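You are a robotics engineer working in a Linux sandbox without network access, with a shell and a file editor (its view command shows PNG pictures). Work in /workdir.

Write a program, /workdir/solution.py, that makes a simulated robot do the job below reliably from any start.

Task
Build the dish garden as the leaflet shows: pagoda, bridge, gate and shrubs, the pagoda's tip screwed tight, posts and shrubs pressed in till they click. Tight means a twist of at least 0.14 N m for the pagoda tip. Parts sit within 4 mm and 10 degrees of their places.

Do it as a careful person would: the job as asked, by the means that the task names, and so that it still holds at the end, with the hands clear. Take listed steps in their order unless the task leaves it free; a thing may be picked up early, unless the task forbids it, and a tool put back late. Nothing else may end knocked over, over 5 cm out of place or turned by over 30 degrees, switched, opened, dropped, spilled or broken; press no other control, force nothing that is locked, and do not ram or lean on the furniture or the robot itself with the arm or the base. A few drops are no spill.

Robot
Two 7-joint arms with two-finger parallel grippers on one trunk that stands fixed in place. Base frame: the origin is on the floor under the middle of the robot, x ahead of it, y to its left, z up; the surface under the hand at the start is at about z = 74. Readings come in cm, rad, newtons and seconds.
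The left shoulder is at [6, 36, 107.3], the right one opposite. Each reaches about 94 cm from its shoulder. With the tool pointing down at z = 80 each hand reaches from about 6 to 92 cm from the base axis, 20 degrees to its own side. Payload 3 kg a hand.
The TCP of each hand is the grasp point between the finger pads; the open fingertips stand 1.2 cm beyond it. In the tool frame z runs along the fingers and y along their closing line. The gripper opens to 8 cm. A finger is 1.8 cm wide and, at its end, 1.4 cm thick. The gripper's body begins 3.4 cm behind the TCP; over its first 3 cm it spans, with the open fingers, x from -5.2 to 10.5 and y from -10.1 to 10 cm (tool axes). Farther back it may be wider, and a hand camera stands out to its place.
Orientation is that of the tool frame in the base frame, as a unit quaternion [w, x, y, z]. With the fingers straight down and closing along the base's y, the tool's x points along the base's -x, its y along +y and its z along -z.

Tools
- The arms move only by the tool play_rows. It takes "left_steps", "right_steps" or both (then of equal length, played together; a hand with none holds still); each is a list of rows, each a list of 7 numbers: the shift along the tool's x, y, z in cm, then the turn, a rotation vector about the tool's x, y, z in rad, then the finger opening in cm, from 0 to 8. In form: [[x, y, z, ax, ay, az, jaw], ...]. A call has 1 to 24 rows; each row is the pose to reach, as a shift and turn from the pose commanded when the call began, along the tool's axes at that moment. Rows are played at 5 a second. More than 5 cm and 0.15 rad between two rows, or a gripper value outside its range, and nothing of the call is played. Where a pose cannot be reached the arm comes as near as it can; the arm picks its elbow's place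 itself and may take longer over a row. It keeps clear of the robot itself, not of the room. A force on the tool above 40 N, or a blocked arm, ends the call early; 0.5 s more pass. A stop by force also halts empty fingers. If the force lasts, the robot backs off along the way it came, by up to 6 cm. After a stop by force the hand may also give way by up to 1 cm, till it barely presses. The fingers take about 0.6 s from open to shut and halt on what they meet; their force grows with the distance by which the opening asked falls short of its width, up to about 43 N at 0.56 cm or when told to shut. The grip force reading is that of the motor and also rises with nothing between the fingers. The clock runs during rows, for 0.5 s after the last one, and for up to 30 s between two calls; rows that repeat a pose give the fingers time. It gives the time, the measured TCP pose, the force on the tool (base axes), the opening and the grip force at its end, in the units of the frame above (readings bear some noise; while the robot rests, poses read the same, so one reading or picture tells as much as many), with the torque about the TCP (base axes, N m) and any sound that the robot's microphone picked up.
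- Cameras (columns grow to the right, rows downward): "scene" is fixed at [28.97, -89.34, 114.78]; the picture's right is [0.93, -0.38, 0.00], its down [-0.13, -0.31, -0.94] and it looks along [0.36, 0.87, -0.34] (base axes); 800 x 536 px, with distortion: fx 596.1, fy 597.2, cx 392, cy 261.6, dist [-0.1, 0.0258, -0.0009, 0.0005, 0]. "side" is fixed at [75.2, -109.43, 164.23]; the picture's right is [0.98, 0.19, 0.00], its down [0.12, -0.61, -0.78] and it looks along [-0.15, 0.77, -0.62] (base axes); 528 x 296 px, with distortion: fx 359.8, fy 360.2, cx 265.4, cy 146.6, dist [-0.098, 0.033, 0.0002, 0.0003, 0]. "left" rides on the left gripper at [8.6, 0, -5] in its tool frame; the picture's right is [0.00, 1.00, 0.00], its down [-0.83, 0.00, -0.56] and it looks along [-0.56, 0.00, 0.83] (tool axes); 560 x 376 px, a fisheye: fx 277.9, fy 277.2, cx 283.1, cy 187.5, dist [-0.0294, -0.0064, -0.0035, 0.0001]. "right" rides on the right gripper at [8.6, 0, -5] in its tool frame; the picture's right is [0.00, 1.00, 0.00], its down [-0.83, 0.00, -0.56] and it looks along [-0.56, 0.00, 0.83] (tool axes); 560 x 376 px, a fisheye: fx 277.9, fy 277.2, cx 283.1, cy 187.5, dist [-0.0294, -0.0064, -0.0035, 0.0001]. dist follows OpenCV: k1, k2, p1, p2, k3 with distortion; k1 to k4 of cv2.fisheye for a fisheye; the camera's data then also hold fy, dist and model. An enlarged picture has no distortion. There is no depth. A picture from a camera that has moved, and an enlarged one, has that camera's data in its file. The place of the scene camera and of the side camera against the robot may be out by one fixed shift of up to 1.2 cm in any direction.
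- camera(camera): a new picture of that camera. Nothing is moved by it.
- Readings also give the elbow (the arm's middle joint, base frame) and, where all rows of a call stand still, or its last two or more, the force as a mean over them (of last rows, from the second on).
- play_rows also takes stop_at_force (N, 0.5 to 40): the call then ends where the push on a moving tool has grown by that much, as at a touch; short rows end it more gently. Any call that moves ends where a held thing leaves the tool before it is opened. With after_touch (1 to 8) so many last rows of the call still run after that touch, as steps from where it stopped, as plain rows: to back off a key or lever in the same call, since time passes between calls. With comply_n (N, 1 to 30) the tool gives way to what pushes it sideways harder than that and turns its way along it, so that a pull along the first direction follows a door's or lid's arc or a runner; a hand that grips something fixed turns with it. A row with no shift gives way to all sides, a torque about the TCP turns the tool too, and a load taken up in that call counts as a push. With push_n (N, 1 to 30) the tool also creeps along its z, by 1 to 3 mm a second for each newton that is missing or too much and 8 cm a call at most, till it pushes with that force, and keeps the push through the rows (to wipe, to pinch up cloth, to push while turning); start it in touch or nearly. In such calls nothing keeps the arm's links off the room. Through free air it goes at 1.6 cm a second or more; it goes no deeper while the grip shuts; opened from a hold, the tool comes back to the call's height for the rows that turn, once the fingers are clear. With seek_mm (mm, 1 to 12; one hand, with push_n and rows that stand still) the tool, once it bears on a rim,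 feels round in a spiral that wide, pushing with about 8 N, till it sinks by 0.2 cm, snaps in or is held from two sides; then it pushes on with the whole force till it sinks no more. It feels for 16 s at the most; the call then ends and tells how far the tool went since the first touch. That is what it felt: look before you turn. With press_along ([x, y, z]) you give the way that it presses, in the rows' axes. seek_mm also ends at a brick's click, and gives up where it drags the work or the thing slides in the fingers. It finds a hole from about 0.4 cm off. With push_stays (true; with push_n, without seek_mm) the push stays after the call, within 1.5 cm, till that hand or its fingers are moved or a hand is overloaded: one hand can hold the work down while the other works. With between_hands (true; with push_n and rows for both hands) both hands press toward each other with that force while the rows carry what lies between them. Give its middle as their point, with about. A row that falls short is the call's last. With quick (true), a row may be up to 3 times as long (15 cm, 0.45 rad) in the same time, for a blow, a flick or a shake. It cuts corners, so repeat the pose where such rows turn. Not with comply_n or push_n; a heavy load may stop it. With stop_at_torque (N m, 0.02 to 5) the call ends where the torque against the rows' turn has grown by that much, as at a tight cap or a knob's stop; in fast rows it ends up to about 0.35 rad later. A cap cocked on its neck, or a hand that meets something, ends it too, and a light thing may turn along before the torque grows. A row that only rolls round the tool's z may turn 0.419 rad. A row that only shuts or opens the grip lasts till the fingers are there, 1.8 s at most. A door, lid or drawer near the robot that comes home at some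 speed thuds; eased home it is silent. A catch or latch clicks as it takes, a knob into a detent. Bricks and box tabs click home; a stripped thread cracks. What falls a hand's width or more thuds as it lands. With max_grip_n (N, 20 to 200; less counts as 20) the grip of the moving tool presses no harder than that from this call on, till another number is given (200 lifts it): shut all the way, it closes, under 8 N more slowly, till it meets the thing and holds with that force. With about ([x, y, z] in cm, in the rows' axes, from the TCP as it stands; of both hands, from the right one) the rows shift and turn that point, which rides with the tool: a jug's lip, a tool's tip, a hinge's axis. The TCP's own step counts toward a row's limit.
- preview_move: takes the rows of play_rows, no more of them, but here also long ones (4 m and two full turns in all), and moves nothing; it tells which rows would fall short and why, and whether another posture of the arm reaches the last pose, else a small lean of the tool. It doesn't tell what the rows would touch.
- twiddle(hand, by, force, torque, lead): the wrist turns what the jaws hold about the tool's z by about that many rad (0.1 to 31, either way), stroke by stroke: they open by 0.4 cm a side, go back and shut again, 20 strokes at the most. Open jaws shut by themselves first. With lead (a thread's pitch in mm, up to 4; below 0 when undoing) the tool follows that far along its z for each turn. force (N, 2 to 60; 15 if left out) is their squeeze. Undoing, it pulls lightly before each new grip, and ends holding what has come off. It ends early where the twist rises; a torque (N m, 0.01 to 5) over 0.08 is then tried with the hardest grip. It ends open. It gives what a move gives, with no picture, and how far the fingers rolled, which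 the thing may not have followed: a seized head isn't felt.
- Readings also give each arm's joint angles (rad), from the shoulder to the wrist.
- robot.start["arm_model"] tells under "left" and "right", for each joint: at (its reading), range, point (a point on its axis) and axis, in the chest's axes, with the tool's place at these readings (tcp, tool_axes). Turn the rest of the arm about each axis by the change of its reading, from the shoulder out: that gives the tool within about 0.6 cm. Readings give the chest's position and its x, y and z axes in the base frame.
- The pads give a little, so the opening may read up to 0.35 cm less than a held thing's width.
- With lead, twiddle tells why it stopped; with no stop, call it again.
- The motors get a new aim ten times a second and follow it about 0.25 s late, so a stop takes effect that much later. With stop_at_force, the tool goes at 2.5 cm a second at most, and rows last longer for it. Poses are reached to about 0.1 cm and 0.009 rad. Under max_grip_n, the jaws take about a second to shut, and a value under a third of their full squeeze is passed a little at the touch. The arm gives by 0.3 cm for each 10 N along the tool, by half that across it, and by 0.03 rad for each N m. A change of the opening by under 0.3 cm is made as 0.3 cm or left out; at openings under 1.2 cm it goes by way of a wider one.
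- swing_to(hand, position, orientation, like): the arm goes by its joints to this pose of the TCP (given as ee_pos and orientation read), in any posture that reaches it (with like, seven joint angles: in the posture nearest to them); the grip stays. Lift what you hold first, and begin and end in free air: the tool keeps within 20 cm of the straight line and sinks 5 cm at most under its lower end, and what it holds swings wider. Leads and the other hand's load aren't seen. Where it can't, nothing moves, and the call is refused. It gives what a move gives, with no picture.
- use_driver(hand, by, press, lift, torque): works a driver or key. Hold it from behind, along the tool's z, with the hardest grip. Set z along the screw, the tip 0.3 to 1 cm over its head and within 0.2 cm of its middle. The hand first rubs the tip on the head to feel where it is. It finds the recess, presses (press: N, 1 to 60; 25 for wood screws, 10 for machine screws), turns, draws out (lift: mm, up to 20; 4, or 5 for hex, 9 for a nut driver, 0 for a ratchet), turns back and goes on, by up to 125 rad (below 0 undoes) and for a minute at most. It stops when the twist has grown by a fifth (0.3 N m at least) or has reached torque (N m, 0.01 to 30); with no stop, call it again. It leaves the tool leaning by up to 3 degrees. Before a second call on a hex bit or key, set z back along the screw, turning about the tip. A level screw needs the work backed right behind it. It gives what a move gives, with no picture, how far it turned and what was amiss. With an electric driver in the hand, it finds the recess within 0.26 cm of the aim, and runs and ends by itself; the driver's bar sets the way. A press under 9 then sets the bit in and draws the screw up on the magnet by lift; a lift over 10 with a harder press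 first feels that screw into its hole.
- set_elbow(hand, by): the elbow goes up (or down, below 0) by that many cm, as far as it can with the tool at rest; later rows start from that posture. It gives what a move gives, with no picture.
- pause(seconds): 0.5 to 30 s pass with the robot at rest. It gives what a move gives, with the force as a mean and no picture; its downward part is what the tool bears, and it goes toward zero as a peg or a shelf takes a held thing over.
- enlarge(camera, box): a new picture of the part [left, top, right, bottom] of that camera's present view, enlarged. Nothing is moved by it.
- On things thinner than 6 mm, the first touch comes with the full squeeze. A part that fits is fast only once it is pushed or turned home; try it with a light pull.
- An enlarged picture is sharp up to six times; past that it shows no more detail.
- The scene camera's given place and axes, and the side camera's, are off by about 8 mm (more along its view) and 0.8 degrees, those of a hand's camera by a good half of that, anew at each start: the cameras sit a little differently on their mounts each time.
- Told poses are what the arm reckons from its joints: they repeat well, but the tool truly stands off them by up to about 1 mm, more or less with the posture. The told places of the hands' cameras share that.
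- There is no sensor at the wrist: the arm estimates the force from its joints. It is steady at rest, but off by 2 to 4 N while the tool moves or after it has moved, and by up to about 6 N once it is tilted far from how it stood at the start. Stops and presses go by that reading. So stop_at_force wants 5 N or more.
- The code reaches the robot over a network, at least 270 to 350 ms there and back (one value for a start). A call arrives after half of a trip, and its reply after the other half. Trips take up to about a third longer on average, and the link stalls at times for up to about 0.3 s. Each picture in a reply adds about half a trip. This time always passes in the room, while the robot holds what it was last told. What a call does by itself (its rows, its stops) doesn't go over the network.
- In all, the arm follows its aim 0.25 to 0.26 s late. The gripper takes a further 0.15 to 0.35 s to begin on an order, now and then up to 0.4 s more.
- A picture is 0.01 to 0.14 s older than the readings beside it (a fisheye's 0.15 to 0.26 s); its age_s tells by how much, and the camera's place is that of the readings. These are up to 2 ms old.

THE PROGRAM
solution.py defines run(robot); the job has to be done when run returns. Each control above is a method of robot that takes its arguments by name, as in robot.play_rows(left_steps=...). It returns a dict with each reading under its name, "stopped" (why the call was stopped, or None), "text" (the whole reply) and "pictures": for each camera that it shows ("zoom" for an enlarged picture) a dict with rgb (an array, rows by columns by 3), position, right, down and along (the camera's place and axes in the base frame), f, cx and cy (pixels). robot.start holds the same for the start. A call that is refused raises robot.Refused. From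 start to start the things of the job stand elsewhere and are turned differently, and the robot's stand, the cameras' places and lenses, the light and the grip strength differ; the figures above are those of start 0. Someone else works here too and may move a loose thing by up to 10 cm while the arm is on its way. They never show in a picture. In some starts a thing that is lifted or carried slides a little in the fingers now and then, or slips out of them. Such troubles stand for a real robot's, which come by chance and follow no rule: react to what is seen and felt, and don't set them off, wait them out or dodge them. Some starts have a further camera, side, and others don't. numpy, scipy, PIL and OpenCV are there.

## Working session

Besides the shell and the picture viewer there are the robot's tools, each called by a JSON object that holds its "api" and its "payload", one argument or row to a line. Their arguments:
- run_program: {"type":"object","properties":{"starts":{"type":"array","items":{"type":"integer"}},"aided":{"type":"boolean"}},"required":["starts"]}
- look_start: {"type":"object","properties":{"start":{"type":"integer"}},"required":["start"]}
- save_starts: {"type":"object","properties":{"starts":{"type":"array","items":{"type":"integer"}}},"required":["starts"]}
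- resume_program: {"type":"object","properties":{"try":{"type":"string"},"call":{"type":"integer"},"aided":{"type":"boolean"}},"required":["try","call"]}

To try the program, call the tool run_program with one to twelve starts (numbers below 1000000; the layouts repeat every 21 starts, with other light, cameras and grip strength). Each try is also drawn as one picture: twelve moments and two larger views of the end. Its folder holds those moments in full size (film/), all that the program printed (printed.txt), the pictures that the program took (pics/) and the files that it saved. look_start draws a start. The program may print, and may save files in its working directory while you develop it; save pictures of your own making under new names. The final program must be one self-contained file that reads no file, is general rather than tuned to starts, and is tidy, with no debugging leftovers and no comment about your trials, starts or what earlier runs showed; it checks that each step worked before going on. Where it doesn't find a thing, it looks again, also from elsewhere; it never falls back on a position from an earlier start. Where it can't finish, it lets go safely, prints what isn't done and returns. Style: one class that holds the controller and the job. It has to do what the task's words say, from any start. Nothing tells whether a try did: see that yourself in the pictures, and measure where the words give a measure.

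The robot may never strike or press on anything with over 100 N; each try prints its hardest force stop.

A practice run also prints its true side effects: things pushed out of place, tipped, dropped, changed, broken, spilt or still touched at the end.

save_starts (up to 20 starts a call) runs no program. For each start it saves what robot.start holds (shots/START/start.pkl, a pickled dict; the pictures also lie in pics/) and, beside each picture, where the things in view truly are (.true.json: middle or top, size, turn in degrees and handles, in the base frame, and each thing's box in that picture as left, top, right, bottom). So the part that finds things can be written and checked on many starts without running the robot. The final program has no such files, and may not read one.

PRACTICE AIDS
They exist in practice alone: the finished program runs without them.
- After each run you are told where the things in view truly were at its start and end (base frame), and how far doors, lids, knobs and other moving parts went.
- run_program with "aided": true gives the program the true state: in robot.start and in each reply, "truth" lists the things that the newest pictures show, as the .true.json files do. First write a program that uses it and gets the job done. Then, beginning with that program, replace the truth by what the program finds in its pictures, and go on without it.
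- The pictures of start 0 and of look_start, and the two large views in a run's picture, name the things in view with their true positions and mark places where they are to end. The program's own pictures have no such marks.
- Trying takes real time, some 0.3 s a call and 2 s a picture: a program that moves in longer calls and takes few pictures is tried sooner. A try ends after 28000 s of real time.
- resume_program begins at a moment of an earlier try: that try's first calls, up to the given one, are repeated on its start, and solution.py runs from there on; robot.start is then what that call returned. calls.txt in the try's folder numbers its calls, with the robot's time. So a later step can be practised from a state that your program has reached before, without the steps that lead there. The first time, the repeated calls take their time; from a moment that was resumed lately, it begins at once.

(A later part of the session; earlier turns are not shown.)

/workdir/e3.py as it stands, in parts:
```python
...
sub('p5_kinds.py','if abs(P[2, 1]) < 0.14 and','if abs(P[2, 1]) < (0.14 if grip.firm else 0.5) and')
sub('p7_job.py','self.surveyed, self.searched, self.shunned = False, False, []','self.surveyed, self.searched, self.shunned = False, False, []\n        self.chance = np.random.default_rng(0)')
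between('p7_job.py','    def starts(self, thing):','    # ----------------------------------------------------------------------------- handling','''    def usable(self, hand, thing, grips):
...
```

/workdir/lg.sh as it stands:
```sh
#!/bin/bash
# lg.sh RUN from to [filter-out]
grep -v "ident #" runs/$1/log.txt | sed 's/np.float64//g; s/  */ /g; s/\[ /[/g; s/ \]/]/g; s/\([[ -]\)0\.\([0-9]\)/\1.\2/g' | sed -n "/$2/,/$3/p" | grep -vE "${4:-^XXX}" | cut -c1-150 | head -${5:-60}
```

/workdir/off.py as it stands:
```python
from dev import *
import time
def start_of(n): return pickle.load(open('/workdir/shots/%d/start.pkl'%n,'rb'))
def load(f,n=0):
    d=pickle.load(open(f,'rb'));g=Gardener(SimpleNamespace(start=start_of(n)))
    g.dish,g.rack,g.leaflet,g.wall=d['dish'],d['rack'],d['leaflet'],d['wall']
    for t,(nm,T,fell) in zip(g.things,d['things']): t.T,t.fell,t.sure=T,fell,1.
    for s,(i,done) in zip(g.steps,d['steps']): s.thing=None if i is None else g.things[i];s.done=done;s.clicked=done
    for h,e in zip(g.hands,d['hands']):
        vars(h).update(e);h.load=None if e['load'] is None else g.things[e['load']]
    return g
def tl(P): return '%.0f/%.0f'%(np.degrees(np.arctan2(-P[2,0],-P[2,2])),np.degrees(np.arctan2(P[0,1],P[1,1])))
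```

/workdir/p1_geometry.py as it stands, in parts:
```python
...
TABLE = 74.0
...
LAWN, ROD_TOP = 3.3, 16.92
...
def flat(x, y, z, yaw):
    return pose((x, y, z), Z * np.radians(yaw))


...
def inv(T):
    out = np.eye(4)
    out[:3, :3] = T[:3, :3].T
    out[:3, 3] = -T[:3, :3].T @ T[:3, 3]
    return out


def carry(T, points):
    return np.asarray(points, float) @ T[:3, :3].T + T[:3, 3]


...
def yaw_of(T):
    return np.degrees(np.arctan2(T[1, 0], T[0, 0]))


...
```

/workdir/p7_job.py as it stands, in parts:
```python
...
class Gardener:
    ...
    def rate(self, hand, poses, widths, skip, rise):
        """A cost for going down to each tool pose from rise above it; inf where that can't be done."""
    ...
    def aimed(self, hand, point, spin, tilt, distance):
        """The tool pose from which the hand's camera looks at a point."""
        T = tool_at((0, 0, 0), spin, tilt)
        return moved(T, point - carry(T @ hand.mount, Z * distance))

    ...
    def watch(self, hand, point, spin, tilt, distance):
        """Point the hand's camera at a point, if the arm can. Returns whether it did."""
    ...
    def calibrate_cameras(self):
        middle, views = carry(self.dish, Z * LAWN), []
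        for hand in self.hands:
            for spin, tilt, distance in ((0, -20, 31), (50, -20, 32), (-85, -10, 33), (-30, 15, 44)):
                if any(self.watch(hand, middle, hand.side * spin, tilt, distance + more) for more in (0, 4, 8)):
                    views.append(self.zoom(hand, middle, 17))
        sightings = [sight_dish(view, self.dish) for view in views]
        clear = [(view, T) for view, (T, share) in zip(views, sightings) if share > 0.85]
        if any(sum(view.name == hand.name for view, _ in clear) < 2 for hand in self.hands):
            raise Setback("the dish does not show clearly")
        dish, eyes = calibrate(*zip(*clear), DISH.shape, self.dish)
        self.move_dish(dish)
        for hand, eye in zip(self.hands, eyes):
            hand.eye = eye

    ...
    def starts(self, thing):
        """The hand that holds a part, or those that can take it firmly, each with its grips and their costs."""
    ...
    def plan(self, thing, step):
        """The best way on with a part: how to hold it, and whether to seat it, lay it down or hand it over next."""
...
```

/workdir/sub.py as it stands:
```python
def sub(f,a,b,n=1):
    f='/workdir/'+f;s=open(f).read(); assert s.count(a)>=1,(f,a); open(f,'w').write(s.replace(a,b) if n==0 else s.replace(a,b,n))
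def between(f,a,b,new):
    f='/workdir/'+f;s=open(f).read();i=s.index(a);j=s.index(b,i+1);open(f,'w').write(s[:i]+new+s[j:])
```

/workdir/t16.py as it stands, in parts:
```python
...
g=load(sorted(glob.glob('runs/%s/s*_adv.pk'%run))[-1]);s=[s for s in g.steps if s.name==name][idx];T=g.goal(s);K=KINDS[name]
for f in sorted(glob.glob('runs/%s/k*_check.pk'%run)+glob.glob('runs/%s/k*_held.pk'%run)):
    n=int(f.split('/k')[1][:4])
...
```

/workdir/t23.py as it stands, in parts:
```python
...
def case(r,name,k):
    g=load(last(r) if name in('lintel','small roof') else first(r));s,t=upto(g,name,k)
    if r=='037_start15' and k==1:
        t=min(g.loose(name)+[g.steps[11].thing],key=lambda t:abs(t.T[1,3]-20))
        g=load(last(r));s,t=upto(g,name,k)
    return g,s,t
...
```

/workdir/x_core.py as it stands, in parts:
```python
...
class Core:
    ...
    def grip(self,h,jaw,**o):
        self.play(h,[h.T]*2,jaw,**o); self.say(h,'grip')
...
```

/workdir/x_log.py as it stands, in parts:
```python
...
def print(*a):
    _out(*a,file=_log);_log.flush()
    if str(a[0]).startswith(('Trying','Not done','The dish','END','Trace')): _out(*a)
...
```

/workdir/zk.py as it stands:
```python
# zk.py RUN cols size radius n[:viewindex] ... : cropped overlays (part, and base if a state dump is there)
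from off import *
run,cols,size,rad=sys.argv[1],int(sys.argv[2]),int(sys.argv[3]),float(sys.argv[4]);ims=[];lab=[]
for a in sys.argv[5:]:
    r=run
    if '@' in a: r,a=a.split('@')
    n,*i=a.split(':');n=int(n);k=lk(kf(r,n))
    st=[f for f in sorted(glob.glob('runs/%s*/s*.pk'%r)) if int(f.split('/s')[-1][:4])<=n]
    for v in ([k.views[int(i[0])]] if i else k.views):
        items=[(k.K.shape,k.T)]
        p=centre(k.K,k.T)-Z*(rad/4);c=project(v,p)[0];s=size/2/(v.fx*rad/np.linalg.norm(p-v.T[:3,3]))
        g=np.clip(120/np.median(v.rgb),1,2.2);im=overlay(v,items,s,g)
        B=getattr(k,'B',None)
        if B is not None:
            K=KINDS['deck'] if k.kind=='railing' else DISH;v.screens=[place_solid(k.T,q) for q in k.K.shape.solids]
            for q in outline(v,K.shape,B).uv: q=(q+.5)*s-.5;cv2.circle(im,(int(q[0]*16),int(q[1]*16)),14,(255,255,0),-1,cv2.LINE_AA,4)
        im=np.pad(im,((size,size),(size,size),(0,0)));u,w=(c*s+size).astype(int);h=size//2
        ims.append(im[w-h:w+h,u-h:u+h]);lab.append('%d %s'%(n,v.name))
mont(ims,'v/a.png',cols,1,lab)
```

```bash
cd /workdir && cat p6_finder.py
```

```text
# ---------------------------------------------------------------------------------- finding

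def rays(view, uv):
    """The directions in which pixels look."""
    flat_uv = (np.asarray(uv, float) - (view.cx, view.cy)) / (view.fx, view.fy)
    seen = np.linalg.norm(flat_uv, axis=-1, keepdims=True) + 1e-9
    slope = seen
    if view.lens == "fisheye":
        for _ in range(6):
            slope = np.minimum(seen / np.polyval([*view.dist[::-1], 1], slope ** 2), 1.3)
        slope = np.tan(slope)
    return unit(np.concatenate([flat_uv * slope / seen, np.ones_like(seen)], -1)) @ view.T[:3, :3].T


def on_level(view, uv, z):
    """Where the rays of pixels meet the level z."""
    direction, eye = rays(view, uv), view.T[:3, 3]
    return eye + direction * (z - eye[2]) / np.minimum(direction[..., 2:], -0.05)


def colour_masks(image, white):
    logs = np.log((image + 4) / (white + 4))
    red, blue, light = logs[..., 0] - logs[..., 1], logs[..., 2] - logs[..., 1], logs.mean(2)
    neutral = np.maximum(np.abs(red), np.abs(blue)) < 0.1
    shade = light - ndimage.maximum_filter(np.where(neutral, light, -1).clip(-0.35, 0.1), image.shape[0] // 4)
    crimson = (red > 0.8) & (blue > 0.01)
    return {"red": (red > 0.47) & ~crimson, "crimson": crimson,
            "leaf": (red < -0.25) & (blue < -0.72), "pond": (red < -0.45) & (blue > 0.15),
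            "lawn": (red < -0.17) & (blue < -0.25), "brass": (np.abs(red - 0.19) < 0.3) & (blue < -0.56),
            "wood": (np.abs(red - 0.3) < 0.17) & (np.abs(blue + 0.41) < 0.16),
            "dark": (np.abs(red - 0.14) < 0.21) & (np.abs(blue + 0.09) < 0.17)
            & (shade < np.where(np.minimum(red, -blue) > 0.07, -0.25, -0.42))}


def colour_map(view, shrink=1, level=TABLE + 0.5):
    """The view at a coarser pitch: a mask for each colour, and where nothing known hides the level."""
    image = cv2.resize(view.smooth, None, fx=1 / shrink, fy=1 / shrink, interpolation=cv2.INTER_AREA)
    pixels = (np.stack(np.meshgrid(*map(np.arange, image.shape[1::-1])), -1) + 0.5) * shrink - 0.5
    ground = on_level(view, pixels, level)
    covered = hidden(view.T[:3, 3], ground[::2, ::2].reshape(-1, 3), view.screens, -0.15)
    free = ~covered.reshape(ground[::2, ::2].shape[:2]).repeat(2, 0).repeat(2, 1)[:len(image), :image.shape[1]]
    return SimpleNamespace(masks=colour_masks(image, view.white), free=free, shrink=shrink, pixels=pixels, ground=ground)


def blobs(view, colour, smallest, largest, within):
    """The middle pixels of the patches of a colour whose area on the table (cm²) is in the given range."""
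    chart = view.chart
    mask = chart.masks[colour] & chart.free & within
    area = np.abs(np.cross(*np.gradient(chart.ground, axis=(0, 1)))[..., 2])
    labels, count = ndimage.label(ndimage.binary_closing(mask) | mask)
    sizes = ndimage.sum(area, labels, np.arange(count) + 1)
    return [np.average(chart.pixels[labels == k + 1], 0, area[labels == k + 1])
            for k in np.argsort(-sizes) if smallest < sizes[k] < largest]


def match(view, paint, middle, guesses, radius):
    """Slide each guessed pose over the picture by up to radius (cm) till its colours fit best.

    Returns (score, pose) for each, best first. A score of 1 says that every patch is filled with its
    colour and that the colour ends at the patch's border.
    """
    size = max(np.ptp(np.concatenate([points for _, points in paint]), axis=0))
    scale = view.fx / np.linalg.norm(carry(guesses[0], middle) - view.T[:3, 3])
    chart = colour_map(view, max(1.0, scale * max(size / 60, 0.1)), carry(guesses[0], middle)[2])
    scale /= chart.shrink
    band, slide = 2 * int(max(0.35, size / 20) * scale) + 1, int(radius * scale)
    margin = int((size + 2) * scale) + slide
    colours = {colour for colour, _ in paint if colour in chart.masks}
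    maps = {c: np.pad(np.where(chart.free, chart.masks[c], 0.3).astype(np.float32), margin, constant_values=0.3)
            for c in colours}
    results = []
    for T in guesses:
        pieces = sorted(((c, carry(T, points)) for c, points in paint),
                        key=lambda piece: -np.linalg.norm(piece[1].mean(0) - view.T[:3, 3]) if len(paint) > 2 else 0)
        outlines = [(project(view, points) + 0.5) / chart.shrink - 0.5 + margin for _, points in pieces]
        low = np.floor(np.concatenate(outlines).min(0)).astype(int) - band
        high = np.ceil(np.concatenate(outlines).max(0)).astype(int) + band
        if (low < slide).any() or (high + slide > np.array(chart.free.shape[::-1]) + 2 * margin).any():
            continue
        canvas = np.zeros((high - low)[::-1], np.uint8)
        for (colour, _), points in zip(pieces, outlines):
            cv2.fillConvexPoly(canvas, cv2.convexHull(np.round((points - low) * 16).astype(np.int32)),
                               1 + sorted(colours).index(colour) if colour in colours else 99, shift=4)
        scores, total = np.zeros((2 * slide + 1,) * 2, np.float32), 1e-6
        for index, colour in enumerate(sorted(colours)):
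            inside = canvas == index + 1
            around = cv2.dilate(inside.astype(np.uint8), np.ones((band, band), np.uint8)).astype(bool) & ~inside
            if inside.any():
                stencil = (inside / inside.sum() - around / around.sum()).astype(np.float32)
                window = maps[colour][low[1] - slide:high[1] + slide, low[0] - slide:high[0] + slide]
                scores += np.sqrt(inside.sum()) * cv2.matchTemplate(window, stencil, cv2.TM_CCORR)
                total += np.sqrt(inside.sum())
        _, score, _, best = cv2.minMaxLoc(scores)
        point = carry(T, middle)
        found = on_level(view, project(view, point)[0] + (np.array(best) - slide) * chart.shrink, point[2])
        results.append((score / total, moved(T, found - point)))
    return sorted(results, key=lambda result: -result[0])


def likeness(view, kind, T):
    """How well the colours in the view agree with a part at T, from 0 to 1."""
    return max([0.0] + [score for score, _ in match(view, kind.paint, kind.shape.middle, [T], 0)])


def filled(view, kind, T):
    """The share of a part's visible body at T that has the part's colour."""
    points, masks = carry(T, kind.core), colour_masks(view.smooth, view.white)
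    mask = masks["red"] | masks["crimson"] if kind.colour in ("red", "crimson") else masks[kind.colour]
    points = points[in_sight(view, points)]
    return sample(mask.astype(np.float32), project(view, points)).mean() if len(points) > 10 else 0.0


def poses_at(view, uv, kind, rest, floor):
    """The poses in which a part could lie on the floor in the given way, its middle seen at the pixel uv."""
    R = resting(kind, rest)
    span = 360 // kind.turns if abs(rest[2, 2]) > 0.95 else 360
    x, y, _ = on_level(view, uv, floor + centre(kind, R)[2])
    return [flat(x, y, floor, yaw) @ R for yaw in np.arange(0, span, 15 if kind.radius < 3.5 else 9)]


def refine(view, kind, T, trust=0.0):
    """Measure a resting part that lies near T: (merit, pose). With trust, its colours count for less."""
    middle = centre(kind, T)
    turned = [pose(middle) @ turn(Z, a) @ pose(-middle) @ T for a in range(-18, 19, 6)]
    best = (0.0, T)
    for attempt in range(2):
        for guess in search(view, kind.shape, turned, 1.3, 2) if attempt else [T]:
            found, share = fit([view], kind.shape, guess, (0.5, 0.5, 0.02, 0.3, 0.3, 8), 0.3)
            edges = np.clip(0.2 + 2.4 * evidence([view], kind.shape, found), 0, 1)
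            colours = min(1.0, trust + 1.25 * likeness(view, kind, found))
            best = max(best, (share * edges * colours, found), key=lambda b: b[0])
        if best[0] > 0.85:
            break
    return best


def identify(view, uv, kind, floors, fallen, trust=0.0):
    """The best reading of the view as a part of this kind near the pixel uv: (merit, pose).

    floors(point, doubt) gives the levels on which something within doubt of a point may lie.
    A shrub's crown alone makes a doubtful find.
    """
    best = (0.0, None)
    rests = kind.rests if fallen else kind.rests[:1 + kind.round]
    for floor, rest in itertools.product(floors(on_level(view, uv, TABLE + 2), 2.5), rests):
        ranked = match(view, kind.paint, kind.shape.middle, poses_at(view, uv, kind, rest, floor), 1 + kind.radius / 3)
        tried = []
        if ranked and kind.leafy and floor in floors(centre(kind, ranked[0][1]), 0.0):
            best = max(best, (0.48 * filled(view, kind, ranked[0][1]), ranked[0][1]), key=lambda b: b[0])
        for score, T in ranked:
            if score < max(0.35, ranked[0][0] - 0.12, best[0] - 0.25) or len(tried) == 2:
                break
            if all(twist(nearest_alike(kind, T, other), other) > 25 for other in tried):
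                tried.append(T)
                merit, T = refine(view, kind, T, trust)
                if floor in floors(centre(kind, T), 0.0):
                    best = max(best, (merit - 0.04 * (rest is not rests[0]), T), key=lambda b: b[0])
    return best


def screens_in(view, boxes):
    """The solids of those boxes that may show in the view."""
    field = np.degrees(np.arctan(np.hypot(*view.rgb.shape[:2]) / 2 / view.fx)) if view.lens == "pinhole" else 90
    solids = []
    for B, half, margin in boxes:
        toward, size = B[:3, 3] - view.T[:3, 3], np.linalg.norm(half + margin)
        if angle(toward, view.T[:3, 2]) < field + np.degrees(np.arcsin(min(1, size / np.linalg.norm(toward)))):
            solids.append(box_solid(B, half, margin))
    return solids


def table_colour(view):
    points = np.array([(x, y, TABLE) for x in range(40, 58, 2) for y in range(-44, 45, 3)])
    return np.median(sample(view.smooth, project(view, points[in_sight(view, points)])), 0)


def on_table(points, wall):
    return (np.abs(points[..., 0] - 65) < 41) & (points[..., 1] > -64) & (points[..., 1] < wall)


def find_board(views, kind, colour, level, wall):
    """The pose of the dish or the rack in wide views, or None."""
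    best = (0.35, None)
    for view in views:
        for uv in blobs(view, colour, 150, 1200, on_table(view.chart.ground, wall)):
            x, y, _ = on_level(view, uv, TABLE + level)
            guesses = [flat(x, y, TABLE, yaw) for yaw in range(0, 360, 6)]
            for score, T in match(view, kind.paint, Z * level, guesses, 5)[:1]:
                T, share = fit([view], kind.shape, T, (1, 1, 0.05, 0.1, 0.1, 4), 0.8)
                best = max(best, (score * share, T), key=lambda b: b[0])
    return best[1]


def sight_dish(view, T):
    """The dish's pose as one view shows it, and the share of its edges that were found.

    The lawn's border is fitted first, since the double edge of the rim can mislead.
    """
    masks = colour_masks(view.smooth, view.white)
    green = cv2.GaussianBlur(200 * (masks["lawn"] | masks["pond"]).astype(np.float32), (0, 0), 1.5)
    green = altered(view, smooth=green[..., None])
    T = (match(view, DISH.paint, Z * LAWN, [T], 4) + [(0, T)])[0][1]
    guesses = [fit([green], LAWN_BORDER, T, (1, 1, 1, 0.6, 0.6, 1.5), 0.8)[0], T]
    return max((fit([view], DISH.shape, guess, (0.5,) * 6, reach) for guess in guesses for reach in (0.2, 0.5)),
               key=lambda found: found[1])


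def find_leaflet(views, dish):
    """The pose of the leaflet, which stands behind the dish, or None."""
    guesses = [flat(dish[0, 3] + x, dish[1, 3] + y, TABLE, yaw)
               for x in (12, 17, 22, 27) for y in range(-12, 13, 6) for yaw in range(-99, -80, 3)]
    fits = [fit(views, LEAFLET.shape, T, (2, 2, 0.05, 0.1, 0.1, 4), 1.2)
            for view in views for T in search(view, LEAFLET.shape, guesses, 3, 2)]
    return max(fits + [(None, 0.6)], key=lambda found: found[1])[0]


def find_wall(views):
    """Where the bare table ends on the left."""
    ys = np.arange(45, 76, 0.5)
    grid = np.array([[(x, y, TABLE) for x in range(40, 96, 2)] for y in ys])
    wood = seen = 0
    for view in views:
        visible = in_sight(view, grid.reshape(-1, 3), 12).reshape(grid.shape[:2])
        colour = np.log((sample(view.smooth, project(view, grid.reshape(-1, 3))) + 4) / (view.white + 4))
        wood = wood + (visible & (colour[:, 0] - colour[:, 2] > 0.3).reshape(visible.shape)).sum(1)
        seen = seen + visible.sum(1)
    return ys[np.argmax(np.append(wood[:-1] > 0.6 * seen[:-1], True))]
```

```bash
cd /workdir && cat > t25.py <<'E'
from t23 import *
def show(g,t,s):
    p=g.plan(t,s)
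    if not np.isfinite(p.cost): return print('inf')
    A=t.T@p.grip.approach;print('cost %.1f %s w%.1f gc%.1f %s %s lean%.0f %s %s'%(p.cost,p.hand.name,p.grip.width,p.grip.cost,'firm' if p.grip.firm else 'ROUGH',tl(A),np.degrees(np.arcsin(A[2,1])),(inv(p.grip.approach)@np.r_[t.kind.core.mean(0),1])[:3].round(1),p.then))
if __name__=='__main__':
  g,s,t=case('037_start18','lintel',0)
  for x,y in ((89.5,31.9),(96.9,29.3)):
    t.T=flat(x,y,TABLE,-162);show(g,t,s);print([(h.name,len(a),c.min()) for h,a,c in g.starts(t)])
E
python3 t25.py; ls runs/037_start18/k05[2-7]*id.pk | tr '\n' ' '; python3 zk.py 037_start18 3 400 9 $(ls runs/037_start18/k05[2-7]*id.pk | sed 's/.*k0//; s/_id.pk//' | tail -3)
```

```text
cost 0.7 left w2.0 gc0.1 firm 15/-18 lean0 [0.3 0.  0.8] seat
[('left', 12, np.float64(0.6804677141419821))]
inf
[]
runs/037_start18/k0524_id.pk runs/037_start18/k0525_id.pk runs/037_start18/k0528_id.pk runs/037_start18/k0529_id.pk runs/037_start18/k0530_id.pk runs/037_start18/k0531_id.pk runs/037_start18/k0534_id.pk runs/037_start18/k0537_id.pk runs/037_start18/k0538_id.pk runs/037_start18/k0539_id.pk runs/037_start18/k0542_id.pk runs/037_start18/k0543_id.pk runs/037_start18/k0546_id.pk runs/037_start18/k0547_id.pk runs/037_start18/k0548_id.pk runs/037_start18/k0549_id.pk runs/037_start18/k0552_id.pk runs/037_start18/k0553_id.pk runs/037_start18/k0554_id.pk runs/037_start18/k0557_id.pk runs/037_start18/k0558_id.pk runs/037_start18/k0559_id.pk runs/037_start18/k0560_id.pk runs/037_start18/k0561_id.pk runs/037_start18/k0564_id.pk runs/037_start18/k0567_id.pk runs/037_start18/k0568_id.pk runs/037_start18/k0569_id.pk runs/037_start18/k0572_id.pk runs/037_start18/k0573_id.pk runs/037_start18/k0574_id.pk runs/037_start18/k0575_id.pk Traceback (most recent call last):
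  File "/workdir/zk.py", line 11, in <module>
    p=centre(k.K,k.T)-Z*(rad/4);c=project(v,p)[0];s=size/2/(v.fx*rad/np.linalg.norm(p-v.T[:3,3]))
      ~~~~~~^^^^^^^^^
  File "/workdir/p5_kinds.py", line 124, in centre
    return carry(T, kind.shape.middle)
  File "/workdir/p1_geometry.py", line 63, in carry
    return np.asarray(points, float) @ T[:3, :3].T + T[:3, 3]
                                       ~^^^^^^^^
TypeError: 'NoneType' object is not subscriptable
```

View /workdir/v/a.png

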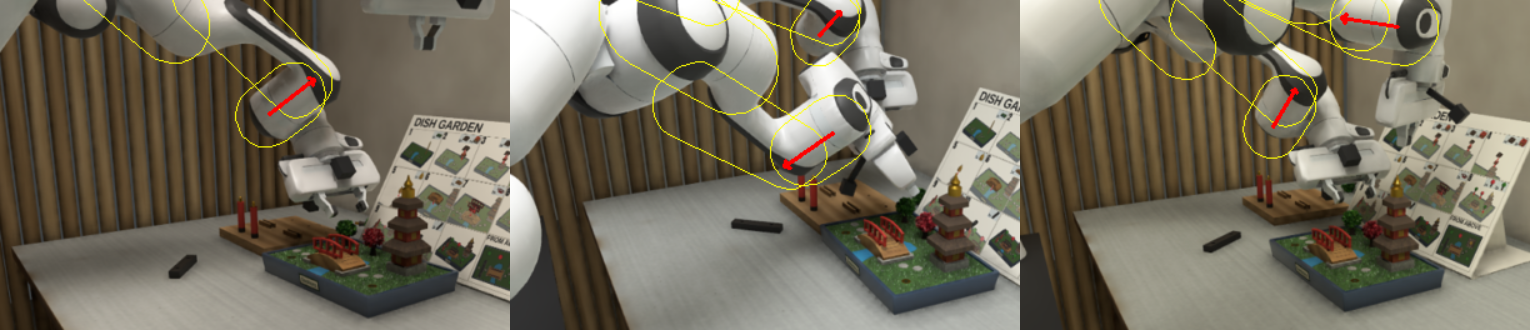

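```bash
cd /workdir && cat > t26.py <<'E'
from off import *
g=load(sorted(glob.glob('runs/%s/s*_adv.pk'%sys.argv[1]))[-1]);P=lambda T:None if T is None else '(%.1f,%.1f,%.0f)'%(*T[:2,3],yaw_of(T))
print(P(g.dish),P(g.rack),P(g.leaflet),g.wall)
m=carry(g.dish,Z*LAWN)
for h in g.hands:
    for spin,tilt,d in ((0, -20, 31), (50, -20, 32), (-85, -10, 33), (-30, 15, 44)):
        print(h.name,spin,[round(float(g.rate(h,[g.aimed(h,m,h.side*spin,tilt,d+k)],0.,None,2)[0]),1) for k in (0,4,8)])
E
python3 t26.py 037_start14; python3 t26.py 037_start17;grep "^#" runs/037_start14/text.txt | head -24 | cut -c1-60 | tr '\n' ';'; ls runs/037_start14/pics | head -30 | tr '\n' ' '
```

```text
(72.7,-9.2,-92) (75.4,22.1,-90) (84.9,-11.3,-90) 54.0
left 0 [inf, inf, inf]
left 50 [inf, inf, inf]
left -85 [inf, inf, inf]
left -30 [0.0, 0.0, 0.0]
right 0 [0.0, 0.1, 0.1]
right 50 [0.0, 0.0, 0.0]
right -85 [0.0, 0.0, 0.0]
right -30 [0.0, 0.0, 0.0]
(70.3,-12.5,-90) (72.0,19.3,-83) (85.0,-10.8,-90) 54.5
left 0 [inf, inf, inf]
left 50 [inf, inf, inf]
left -85 [inf, inf, inf]
left -30 [0.0, 0.0, 0.0]
right 0 [0.0, 0.0, 0.0]
right 50 [0.0, 0.0, 0.0]
right -85 [0.0, 0.0, 0.0]
right -30 [0.0, 0.0, 0.0]
#1 play_rows {};#2 camera {'camera': 'left'};#3 play_rows {};#4 camera {'camera': 'right'};#5 play_rows {};#6 camera {'camera': 'left'};#7 play_rows {};#8 camera {'camera': 'right'};#9 play_rows {};#10 enlarge {'camera': 'left', 'box': [174, 78, 389, 294]};#11 play_rows {};#12 enlarge {'camera': 'right', 'box': [129, 33, 435, 340]};#13 play_rows {};#14 enlarge {'camera': 'right', 'box': [136, 39, 430, 334]};#15 play_rows {};#16 play_rows {};#17 enlarge {'camera': 'right', 'box': [140, 45, 426, 330]};#18 play_rows {};#19 play_rows {};#20 enlarge {'camera': 'right', 'box': [173, 79, 388, 294]};#21 play_rows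 {};#22 camera {'camera': 'left'};#23 play_rows {};#24 camera {'camera': 'right'};000_left.json 000_left.png 000_right.json 000_right.png 000_scene.json 000_scene.png 000_side.json 000_side.png 002_left.json 002_left.png 005_right.json 005_right.png 007_left.json 007_left.png 010_right.json 010_right.png 013_zoom.json 013_zoom.png 015_zoom.json 015_zoom.png 018_zoom.json 018_zoom.png 022_zoom.json 022_zoom.png 026_zoom.json 026_zoom.png 029_left.json 029_left.png 031_right.json 031_right.png 
```

```bash
cd /workdir && python3 - <<'E'
from sub import *
sub('p7_job.py','if any(self.watch(hand, middle, hand.side * spin, tilt, distance + more) for more in (0, 4, 8)):','if any(self.watch(hand, middle, hand.side * spin, tilt + 4 * more, distance + more) for more in (0, 3, 6, 9)):')
sub('t26.py','tilt,d+k)],0.,None,2)[0]),1) for k in (0,4,8)]','tilt+4*k,d+k)],0.,None,2)[0]),1) for k in (0,3,6,9)]')
E
for r in 037_start17 035_start11 037_start16; do python3 t26.py $r | tr '\n' ';'; echo; done; ./lg.sh 037_start16 "plinth plan" "large roof plan" "^ reg|withdraw|stop \|" 75
```

```text
(70.3,-12.5,-90) (72.0,19.3,-83) (85.0,-10.8,-90) 54.5;left 0 [inf, 0.2, 0.2, 0.2];left 50 [inf, inf, inf, inf];left -85 [inf, 0.0, 0.0, 0.1];left -30 [0.0, 1.0, inf, inf];right 0 [0.0, 0.0, 0.0, 0.0];right 50 [0.0, 0.0, 0.0, 0.2];right -85 [0.0, 0.0, 0.0, 0.1];right -30 [0.0, 0.6, inf, inf];
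(76.4,-1.3,98) (88.5,27.9,-91) (90.5,-7.8,-91) 59.5;left 0 [inf, 0.0, 0.0, 0.1];left 50 [inf, inf, 0.4, 0.6];left -85 [0.4, 0.0, 0.0, 0.1];left -30 [0.0, 0.7, 3.7, inf];right 0 [inf, 0.0, 0.0, 0.0];right 50 [inf, 0.1, 0.1, 0.3];right -85 [0.0, 0.0, 0.0, 0.1];right -30 [0.0, 0.8, inf, inf];
(72.4,8.0,-87) (76.1,39.9,-90) (85.5,4.3,-90) 70.0;left 0 [0.1, 0.0, 0.0, 0.0];left 50 [0.0, 0.0, 0.1, 0.3];left -85 [0.0, 0.0, 0.0, 0.1];left -30 [0.0, 0.8, inf, inf];right 0 [inf, 0.1, 0.1, 0.2];right 50 [inf, inf, inf, inf];right -85 [0.3, 0.0, 0.0, 0.1];right -30 [0.0, 0.8, 4.5, inf];
== #67 t106 plinth plan 1.29 right w3.6 -42/28 seat -42/87 .7s
 confirm #70 plinth .97 d [-.2 -.06 0.] .1
 TRUTH #74 pagoda plinth [67.7 -23.6 79.7] -119.0 0
 held #75 True r .72 w 3.56 d(tool) [.01 -.14 .03] [-.15 -.19 .05]
 plan 1.05 right w3.6 -42/28 seat -42/87 .0s
 TRUTH #76 pagoda plinth [76.9 -.4 94.] -177.0 0
 held #78 True r .64 l .28 w 3.56 d(tool) [.13 .01 -.08] [.01 .27 .03]
 lower left 13.60 [.03 -.02] calls 2 F [-.2 .3 3.7]
 TRUTH #83 pagoda plinth [76.6 -.4 84.4] -177.0 1
 seek left 5.54 [-.3 -.03]
 lower left 5.02 [-.22 -.02] calls 2 F [.3 .1 1.7]
 TRUTH #86 pagoda plinth [76.6 -.4 93.6] -177.0 1
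 held #88 True r .64 l .28 w 3.56 d(tool) [-.04 -.01 .05] [-.02 .25 .03]
 lower left 13.45 [-.07 -0.] calls 2 F [-1.2 .7 -.6]
 seek left 5.45 [-.28 -.01]
 lower left 5.26 [-.24 -.01] calls 2 F [0. -.3 1.8]
 held #100 True r .65 l .29 w 3.56 d(tool) [-.03 -0. -.02] [.04 -.34 -0.]
 lower left 13.34 [-.08 .04] calls 2 F [-1.7 1.4 .4]
 seek left 5.31 [-.33 .02]
 lower left 5.24 [-.31 .08] calls 2 F [.6 -.7 .8]
 held #112 True r .64 l .25 w 3.56 d(tool) [0. -0. .04] [.06 .06 .02]
 held #118 True r .64 l .27 w 3.56 d(tool) [0. 0. -.03] [.1 .04 -.01]
 lower left 13.46 [-.03 0.] calls 2 F [-.1 1.8 1.]
 #123 r [76.68 -.37 92.57] F [-3.4 -2. .6] w 3.56 | it sank and bears again, or is held from two sid | the right tool went since the first touch: [-.1
 seek left 11.86 [-.16 -.15]
 held #126 True r .64 l .29 w 3.56 d(tool) [.02 .02 -.02] [.05 -.32 .02]
 lower left 13.53 [-.04 -.01] calls 2 F [-1.1 -.6 1.3]
 seek left 5.52 [-.33 -.07]
 lower left 5.31 [-.28 -.01] calls 2 F [2. 1.1 .5]
 held #138 True r .67 l .26 w 3.56 d(tool) [-.03 -.04 .04] [.08 .07 -.01]
 lower left 12.01 [-.01 .01] calls 3 F [-1.1 -1.3 1.1]
 TRUTH #146 pagoda plinth [76.6 -.4 83.] -177.0 1
 seek left 3.98 [-.17 -.01]
 lower left 3.42 [-.15 0.] calls 2 F [-6.2 -2.4 1.5]
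 TRUTH #149 pagoda plinth [76.9 -.4 93.6] -177.0 0
Trying again: the plinth does not go in.
 plan 2.41 right w3.6 -42/87 seat -42/177 .0s
 UNWIND right [76.84 -.37 95.34] [.27 .83 .12 1.25 .77 .97 1.43]
 TRUTH #152 pagoda plinth [76.9 -.4 102.2] -177.0 0
 TRUTH #153 pagoda plinth [51.2 -28.1 106.6] -91.0 42
 #153 r [50. -28. 107.97] F [.5 1.4 -.8] w 3.56 | | 
Trying again: the right hand did not get to its place.
 plan 2.58 right w3.6 -0/0 seat -42/87 1.1s
 TRUTH #155 pagoda plinth [76.7 -.4 94.] -177.0 1
 held #157 True r .65 l .14 w 3.56 d(tool) [-.02 -.04 -.07] [.04 .17 .01]
 lower left 13.50 [-.14 -.01] calls 2 F [-.6 .9 1.8]
 seek left 5.51 [-.43 -.05]
 lower left 5.42 [-.38 -.08] calls 2 F [0. .1 1.5]
 held #169 True r .65 l .17 w 3.56 d(tool) [0. .03 .01] [-0. -.39 .02]
 held #172 True r .66 l .15 w 3.56 d(tool) [.02 -.01 -.01] [.03 .17 -0.]
 lower left 13.65 [.07 -.02] calls 2 F [-1.1 0. .9]
 TRUTH #176 pagoda plinth [76.6 -.5 84.6] -177.0 1
 seek left 5.65 [-.41 -.13]
 lower left 5.55 [-.38 -.1] calls 2 F [-.9 -.3 .2]
 held #181 True r .66 l .16 w 3.56 d(tool) [-.04 .01 .03] [.04 -.03 .02]
 held #187 True r .66 l .14 w 3.56 d(tool) [.03 0. -.02] [.01 .19 -.01]
 lower left 13.63 [.04 .01] calls 2 F [-.7 -.4 .6]
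 #194 r [76.72 -.53 92.63] F [.5 .1 1.6] w 3.56 | it sank and bears again, or is held from two sid | the right tool went since the first touch: [-.33,
 seek left 11.94 [-.3 -.07]
 held #197 True r .65 l .17 w 3.56 d(tool) [-0. -.02 -.01] [-.01 -.04 .04]
 held #201 True r .66 l .15 w 3.56 d(tool) [.02 .01 .03] [.02 .05 -.01]
 lower left 13.62 [.05 -.04] calls 2 F [.7 .4 1.9]
 seek left 5.64 [-.38 -.25]
 lower left 5.54 [-.36 -.22] calls 2 F [-.2 -1.1 1.2]
 held #213 True r .64 l .15 w 3.56 d(tool) [-.02 .01 -.01] [.04 -.11 .01]
 held #216 True r .64 l .17 w 3.56 d(tool) [.01 -.04 -.01] [-.01 .39 -.04]
 lower left 13.63 [.04 -.01] calls 2 F [.8 1. 2.1]
 seek left 5.60 [-.52 -.1]
 lower left 5.51 [-.48 -.1] calls 2 F [.9 .3 .6]
 held #227 True r .69 l .18 w 3.56 d(tool) [-.06 0. -.06] [.01 -1.52 .02]
 held #230 True r .70 l .17 w 3.56 d(tool) [.03 .01 .02] [-.05 -.04 .04]
 lower left 13.53 [-.04 -.01] calls 3 F [-1.7 .2 1.8]
 seek left 5.48 [-.41 -.12]
 lower left 5.24 [-.29 -.04] calls 3 F [1. -.2 .7]
Trying again: the plinth does not go in.
```

```bash
cd /workdir && cat zk.py; ./lg.sh 037_start16 "calib" "lower left" "withdraw|stop \|" 20; python3 zk.py 037_start16 2 600 5 78:0 78:1
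```

```text
# zk.py RUN cols size radius n[:viewindex] ... : cropped overlays (part, and base if a state dump is there)
from off import *
run,cols,size,rad=sys.argv[1],int(sys.argv[2]),int(sys.argv[3]),float(sys.argv[4]);ims=[];lab=[]
for a in sys.argv[5:]:
    r=run
    if '@' in a: r,a=a.split('@')
    n,*i=a.split(':');n=int(n);k=lk(kf(r,n))
    st=[f for f in sorted(glob.glob('runs/%s*/s*.pk'%r)) if int(f.split('/s')[-1][:4])<=n]
    for v in ([k.views[int(i[0])]] if i else k.views):
        items=[(k.K.shape,k.T)]
        p=centre(k.K,k.T)-Z*(rad/4);c=project(v,p)[0];s=size/2/(v.fx*rad/np.linalg.norm(p-v.T[:3,3]))
        g=np.clip(120/np.median(v.rgb),1,2.2);im=overlay(v,items,s,g)
        B=getattr(k,'B',None)
        if B is not None:
            K=KINDS['deck'] if k.kind=='railing' else DISH;v.screens=[place_solid(k.T,q) for q in k.K.shape.solids]
            for q in outline(v,K.shape,B).uv: q=(q+.5)*s-.5;cv2.circle(im,(int(q[0]*16),int(q[1]*16)),14,(255,255,0),-1,cv2.LINE_AA,4)
        im=np.pad(im,((size,size),(size,size),(0,0)));u,w=(c*s+size).astype(int);h=size//2
        ims.append(im[w-h:w+h,u-h:u+h]);lab.append('%d %s'%(n,v.name))
mont(ims,'v/a.png',cols,1,lab)
calib 6 share .99 [72.36 7.9 74.] -86.94 [array([.24, -.34, .45, -.28, -.04, -.36]), array([.06, -0. , .06, .13, -.2 , .08])]
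 confirm #24 railing .98 d [-.01 0. -0.] .0
 confirm #25 railing .98 d [.01 .01 0.] .1
 confirm #26 post 1.00 d [.05 -.01 0.] .4
 confirm #27 post .99 d [.06 .03 0.] .1
survey t 60.4 dish [72.36 7.9 -86.94] rack [76.07 39.92 -89.66] leaflet [85.49 4.29 -90.07] wall 70.0
 find_parts #67 []
== #67 t106 plinth plan 1.29 right w3.6 -42/28 seat -42/87 .7s
 confirm #70 plinth .97 d [-.2 -.06 0.] .1
 TRUTH #74 pagoda plinth [67.7 -23.6 79.7] -119.0 0
 held #75 True r .72 w 3.56 d(tool) [.01 -.14 .03] [-.15 -.19 .05]
 plan 1.05 right w3.6 -42/28 seat -42/87 .0s
 TRUTH #76 pagoda plinth [76.9 -.4 94.] -177.0 0
 reg D .15 [-.08 .05 -0.] | r .01 [-0. -.08 -.05] | l .33 [-0. .01 -.04] ang 55
 held #78 True r .64 l .28 w 3.56 d(tool) [.13 .01 -.08] [.01 .27 .03]
 lower left 13.60 [.03 -.02] calls 2 F [-.2 .3 3.7]
```

View /workdir/v/a.png

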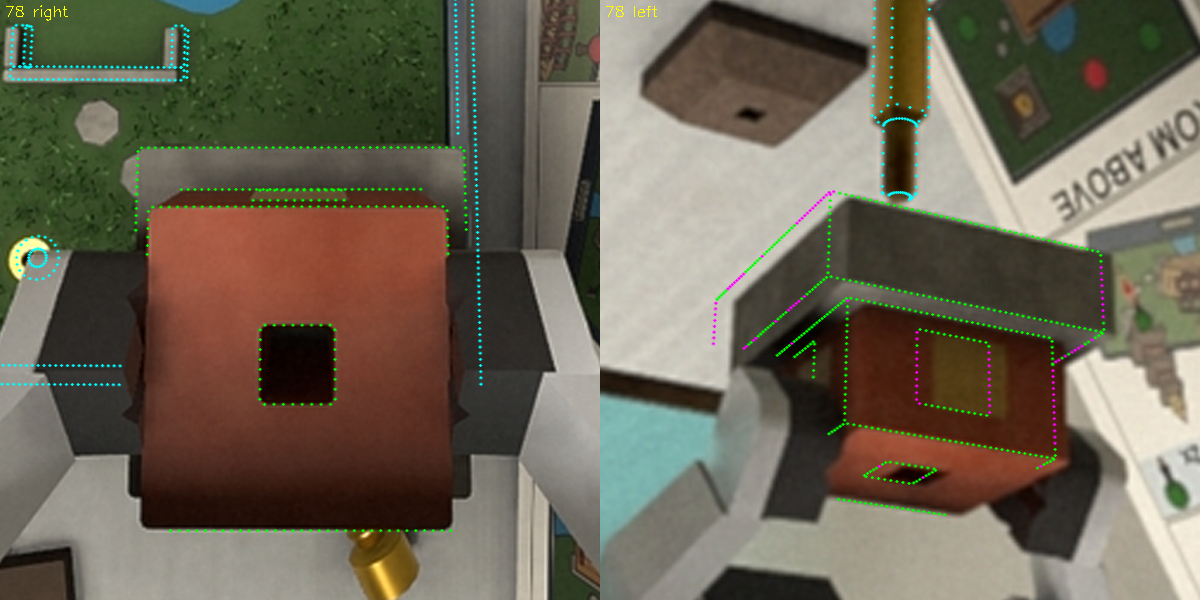

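```bash
cd /workdir && sed -n '/^def find_edges/,/^def insight/p' p3_vision.py; ./lg.sh 037_start20 "railing plan" "shrub plan" "withdraw|stop \||confirm" 70 | cut -c1-130
```

```text
def find_edges(view, shape, T, reach):
    """For each expected edge point, how far off the nearest strong edge lies (reach is in cm)."""
    seen = outline(view, shape, T)
    seen.slope = np.stack([((project(view, seen.points + 0.01 * e) - seen.uv) * seen.normal).sum(1) * 100
                           for e in np.eye(3)], 1)
    seen.miss = seen.weight = seen.found = seen.sharp = np.zeros(len(seen.index))
    if len(seen.index) == 0:
        return seen
    scale = np.linalg.norm(seen.slope, axis=1)
    slack = shape.slack[seen.index] * scale
    window = np.maximum(np.maximum(reach * scale, slack * 1.5), 1.5)
    half = min(2.0 * window.max(), 70)
    offsets = np.linspace(-half, half, 2 * int(half) + 1 if half > 12 else 49)
    line = seen.uv[:, None] + offsets[:, None] * seen.normal[:, None]
    tangent = (seen.normal[:, ::-1] * [1, -1])[:, None]
    profile = sum(sample(view.smooth, line + k * tangent) for k in (-1.5, 0, 1.5)) / 3
    step = offsets[1] - offsets[0]
    level = ndimage.uniform_filter1d(profile.mean(2), 2 * int(8 / step) + 1, axis=1)
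    change = np.linalg.norm(np.gradient(profile, step, axis=1), axis=2)
    strength = change / np.sqrt(level + 10) * EDGE_GAIN
    left, mid, right = change[:, :-2], change[:, 1:-1], change[:, 2:]
    merit = np.sqrt(strength[:, 1:-1]) * np.exp(-0.5 * (offsets[1:-1] / window[:, None]) ** 2)
    best = np.where((mid >= left) & (mid >= right), merit, 0).argmax(1)
    rows = np.arange(len(best))
    l, m, r = left[rows, best], mid[rows, best], right[rows, best]
    seen.miss = offsets[best + 1] + step * np.clip(0.5 * (l - r) / np.minimum(l - 2 * m + r, -1e-6), -1, 1)
    strength = strength[rows, best + 1]
    close = np.abs(seen.miss) < np.maximum(1.3, 0.05 * scale) + slack
    seen.found, seen.sharp = close * strength.clip(0, 1), close * strength ** 2 / (strength ** 2 + 4)
    sure = strength ** 2 / (strength ** 2 + 1) * min(1, 40 / len(best))
    seen.weight = sure / (1 + (seen.miss / (0.5 * window)) ** 2) ** 2 / (1 + (0.03 * scale) ** 2 + slack ** 2)
    return seen


def narrowing(reach):
    return [r for r in (1.2, 0.8, 0.8, 0.5, 0.5, 0.3, 0.3, 0.2, 0.2, 0.12, 0.12, 0.07, 0.07, 0.04, 0.04) if r <= reach]


def fit(views, shape, T, spread, reach=0.3, axes=np.eye(3)):
    """Move a model onto the edges in the views.

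    spread tells how far it may shift (cm) and turn (degrees) along the three given axes. A small
    thing's size in a picture tells little, so each view may put it a bit nearer or farther.
    Returns the pose and the share of its edges that were found.
    """
    prior = 1 / (np.array(spread, float) * np.repeat([1, np.pi / 180], 3) + 1e-6) ** 2
    total, share = np.zeros(6), 0.0
    for window in narrowing(reach):
        middle = carry(T, shape.middle)
        H, b, found, expected = np.diag(prior), -prior * total, 0.0, 0
        for view in views:
            seen = find_edges(view, shape, T, window)
            if len(seen.index):
                J = np.c_[seen.slope @ axes, np.cross(seen.points - middle, seen.slope) @ axes]
                growth = seen.slope @ (middle - view.T[:3, 3]) * 0.05 / shape.radius
                shared = seen.weight * growth / np.sqrt(1 + seen.weight @ growth ** 2)
                H = H + J.T @ (J * seen.weight[:, None]) - np.outer(shared @ J, shared @ J)
                b = b + J.T @ (seen.weight * seen.miss) - (shared @ J) * (shared @ seen.miss)
                worth = np.where(shape.slack[seen.index] > 0, 0.25, 1)
                found, expected = found + worth @ seen.found, expected + worth.sum()
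        step = np.linalg.solve(H, b)
        total += step
        T = pose(middle + axes @ step[:3], axes @ step[3:]) @ pose(-middle) @ T
        share = found / max(expected, 25)
    return T, share


def sharpness(views, shape, T):
    """How strongly the views show a model's crisp edges at T, from 0 to 1."""
    seen = [find_edges(view, shape, T, 0.04) for view in views]
    sharp = np.concatenate([s.sharp[shape.slack[s.index] == 0] for s in seen])
    return sharp.sum() / max(len(sharp), 25)


def evidence(views, shape, T):
    """How much more strongly the edges show at T than just beside it."""
    beside = 0.3 * np.array([(1, 1, 1), (1, -1, -1), (-1, 1, -1), (-1, -1, 1)])
    return sharpness(views, shape, T) - np.mean([sharpness(views, shape, moved(T, by)) for by in beside])


def best_fit(views, shape, guesses, *limits):
    """The sharpest of the fits from several guesses; the first guess is the likeliest."""
    fits = [fit(views, shape, T, *limits)[0] for T in guesses]
    return fits[np.argmax([sharpness(views, shape, T) + 0.015 * (T is fits[0]) for T in fits])]


def insight(view, shape, T):
== #262 t676 railing plan .15 left w0.5 0/-87 seat 0/90 .1s
== #262 t676 railing plan .59 left w0.5 15/93 seat 15/90 .1s
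 TRUTH #270 bridge railing [63.8 30.5 81.9] -93.0 0
 held #271 True l .62 w .5 d(tool) [.07 -.11 -.3] [-.03 -1.82 -0.]
 plan .00 left w0.5 -0/-87 seat -2/89 .0s
 TRUTH #272 bridge railing [70.1 4.3 83.] 98.0 1
 reg l .53 [.02 -.02 0.] | r .26 [-.09 -.01 -.07] ang 111
 held #275 True l .67 r .19 w .5 d(tool) [-.2 .23 .23] [-.02 .54 .03]
 lower left .10 [.07 -.04] calls 2 F [.4 .3 1.2]
 TRUTH #279 bridge railing [69.8 3.5 80.2] 91.0 0
 reg l .59 [.07 -.03 .01] | r .32 [-.04 -.03 -.07] ang 97
 check #282 True ev .29 fill 1.00 1.00 [.04 -.01 -0.] .5
== #282 t727 railing plan .60 left w0.5 15/93 seat 15/90 .1s
 TRUTH #289 bridge railing [64.5 41.4 82.] -93.0 0
 held #290 True l .68 w .5 d(tool) [.13 .14 -.13] [.04 -2.01 .15]
 plan .03 left w0.5 15/93 seat 13/89 .0s
 TRUTH #291 bridge railing [66.3 3.5 82.9] -89.0 2
 reg l .27 [.09 .03 -.04] | r .27 [.04 -.05 .05] ang 93
 held #293 True l .58 r .28 w .5 d(tool) [-.06 -.05 .14] [.04 1.62 0.]
 lower left .00 [.02 .02] calls 2 F [.7 .5 1.4]
 TRUTH #297 bridge railing [66.4 3.7 80.2] -90.0 1
 reg l .19 [.07 .05 -.04] | r .29 [.04 -.04 .04] ang 85
 check #300 True ev .30 fill 1.00 1.00 [.09 -.02 -.04] .3
== #300 t766 red shrub plan 6.39 left w4.0 37/61 rest 32/120 [48.93 -.62 75.89] 5.4s
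== #495 t1293 railing plan .00 left w0.5 0/90 seat 4/89 .2s
 TRUTH #503 bridge railing [70. 3.5 84.3] 90.0 2
 held #504 True l .68 w .45 d(tool) [-.22 .15 .04] [.19 .99 .05]
 plan .04 left w0.5 -0/90 seat 5/90 .0s
 reg l -.05 [.01 -.11 .09] | r .17 [-.02 -.03 -.06] ang 88
Trying again: the place for the railing does not show where it was.
 reg D .27 [.13 .08 -0.] | l .25 [.01 -.03 -.01] | r .29 [-.01 0. -.01] ang 84
 check #509 True ev .28 fill .74 .84 [.13 -.08 .05] 1.7
 plan .00 left w0.5 5/90 seat 1/89 .0s
 reg l .28 [-.01 -.02 -.01] | r -.00 [.02 -.08 -.02] ang 85
 held #512 True l .64 w .45 d(tool) [-.02 .02 .01] [.1 -.17 .02]
 lower left .27 [.01 .01] calls 2 F [.3 .2 1.3]
 TRUTH #519 bridge railing [70. 3.7 80.2] 90.0 2
 reg l .31 [0. -0. -.02] | r .02 [.02 -.09 -.02] ang 77
 check #522 True ev .25 fill 1.00 [.07 -.17 .27] 5.4
 reg l .29 [-.02 -.01 -0.] | r -.01 [.01 -.06 -.01] ang 86
 check #524 False ev .11 fill .99 [-.05 -.3 .34] 6.8
 reg l .12 [-.1 -.03 -.1] | r .26 [-.21 .02 .11] ang 75
 check #529 False ev .11 fill .79 .94 [-.06 -.03 -.11] 4.4
 reg l .40 [-.07 .01 -.04] | r .24 [-.2 .02 .1] ang 88
 check #532 False ev .09 fill 1.00 .84 [-.05 .07 -.04] 3.7
 reg l .21 [-.04 -.14 -.12] | r .16 [.04 -.03 -.1] ang 59
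 check #537 False ev .12 fill 1.00 [0. -.06 -.11] 3.3
 LOSE #537 railing [66.53 4.08 80.22]
Trying again: the railing is not in its place.
 reg l .32 [-.04 -.15 -.13] | r .14 [.03 -.03 -.09] ang 59
 check #539 False ev .12 fill 1.00 [-0. -.05 -.1] 3.1
 reg l .15 [-.1 -.04 -.09] | r .16 [-0. -.05 -.08] ang 92
Trying again: the place for the railing does not show where it was.
 reg D .20 [-.2 -0. 0.] | l .21 [.05 -.02 -0.] | r .11 [-.02 -0. .01] ang 90
 check #544 True ev .22 fill .85 .97 [.02 -.2 -.05] 4.0
 reg l .20 [.02 -.01 .02] | r .13 [-.07 -.04 .02] ang 91
Trying again: the place for the railing does not show where it was.
 reg D .21 [.01 0. 0.] | l .22 [.03 -.04 .01] | r .11 [-.01 .01 0.] ang 90
 check #548 True ev .22 fill .84 .96 [.02 -.19 -.04] 3.9
 reg l .20 [.02 -.02 .02] | r .11 [-.09 -.05 .02] ang 91
 check #550 False ev .14 fill .66 [.03 0. .04] 1.6
 reg l .23 [.03 .02 .03] | r .06 [-.05 .03 .04] ang 65
 check #554 False ev .13 fill .80 [.03 -.06 .02] 1.9
 reg l .06 [.08 .02 -.01] | r .18 [.07 .01 .04] ang 78
Trying again: the place for the railing does not show where it was.
 reg D .36 [.12 .02 -0.] | l .60 [.01 .01 -.04] | r .18 [-.05 -.12 -.03] ang 78
 check #560 True ev .50 fill .89 1.00 [.12 -.3 -.24] 1.1
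 reg l .16 [-.01 .02 -.02] | r .29 [-.05 .05 0.] ang 78
 check #562 True ev .24 fill 1.00 1.00 [-.02 -.24 .24] 1.5
 reg l .17 [-.01 .04 -.02] | r .33 [-.05 .05 0.] ang 81
```

```bash
cd /workdir && grep -v "ident #\|stop |" runs/037_start20/log.txt | grep -B14 "== #495" | cut -c1-140; ls runs/037_start20/k04[89]*check.pk; python3 zk.py 037_start20 4 400 6.5 $(ls runs/037_start20/k04[89]*check.pk | sed 's/.*k0//; s/_check.pk//' | tail -3) 529
```

```text
    check #477 True ev 0.23 fill 0.84 0.88 [-0.02 -0.08 -0.17] 1.0
    reg D 0.33 [-0.    0.06  0.  ] | l 0.26 [0.05 0.01 0.01] | r 0.48 [-0.01  0.    0.01] ang 71
    check #479 True ev 0.35 fill 0.81 1.00 [-0.    0.05  0.12] 5.6
    reg l 0.22 [-0.01  0.02 -0.  ] | r 0.51 [-0.02  0.02  0.01] ang 71
    check #481 False ev 0.12 fill 0.72 1.00 [ 0.11 -0.35  0.06] 6.1
    withdraw right 1
    reg l 0.17 [-0.06  0.09 -0.08] | r 0.24 [ 0.05 -0.   -0.04] ang 80
    check #486 False ev 0.13 fill 0.71 1.00 [-0.1  -0.04 -0.09] 2.5
    reg l 0.31 [ 0.11  0.05 -0.02] | r 0.26 [-0.05 -0.   -0.03] ang 79
    check #490 True ev 0.17 fill 0.96 0.88 [-0.04 -0.47  0.25] 4.1
    withdraw right 1
    reg l 0.17 [-0.01 -0.02 -0.02] | r 0.27 [ 0.02 -0.02 -0.05] ang 45
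    check #495 False ev 0.13 fill 0.75 1.00 [-0.08 -0.19 -0.05] 2.7
Trying again: the railing does not sit well.
== #495 t1293 railing plan 0.00 left w0.5 0/90 seat 4/89   0.2s
runs/037_start20/k0481_check.pk
runs/037_start20/k0486_check.pk
runs/037_start20/k0490_check.pk
runs/037_start20/k0495_check.pk
```

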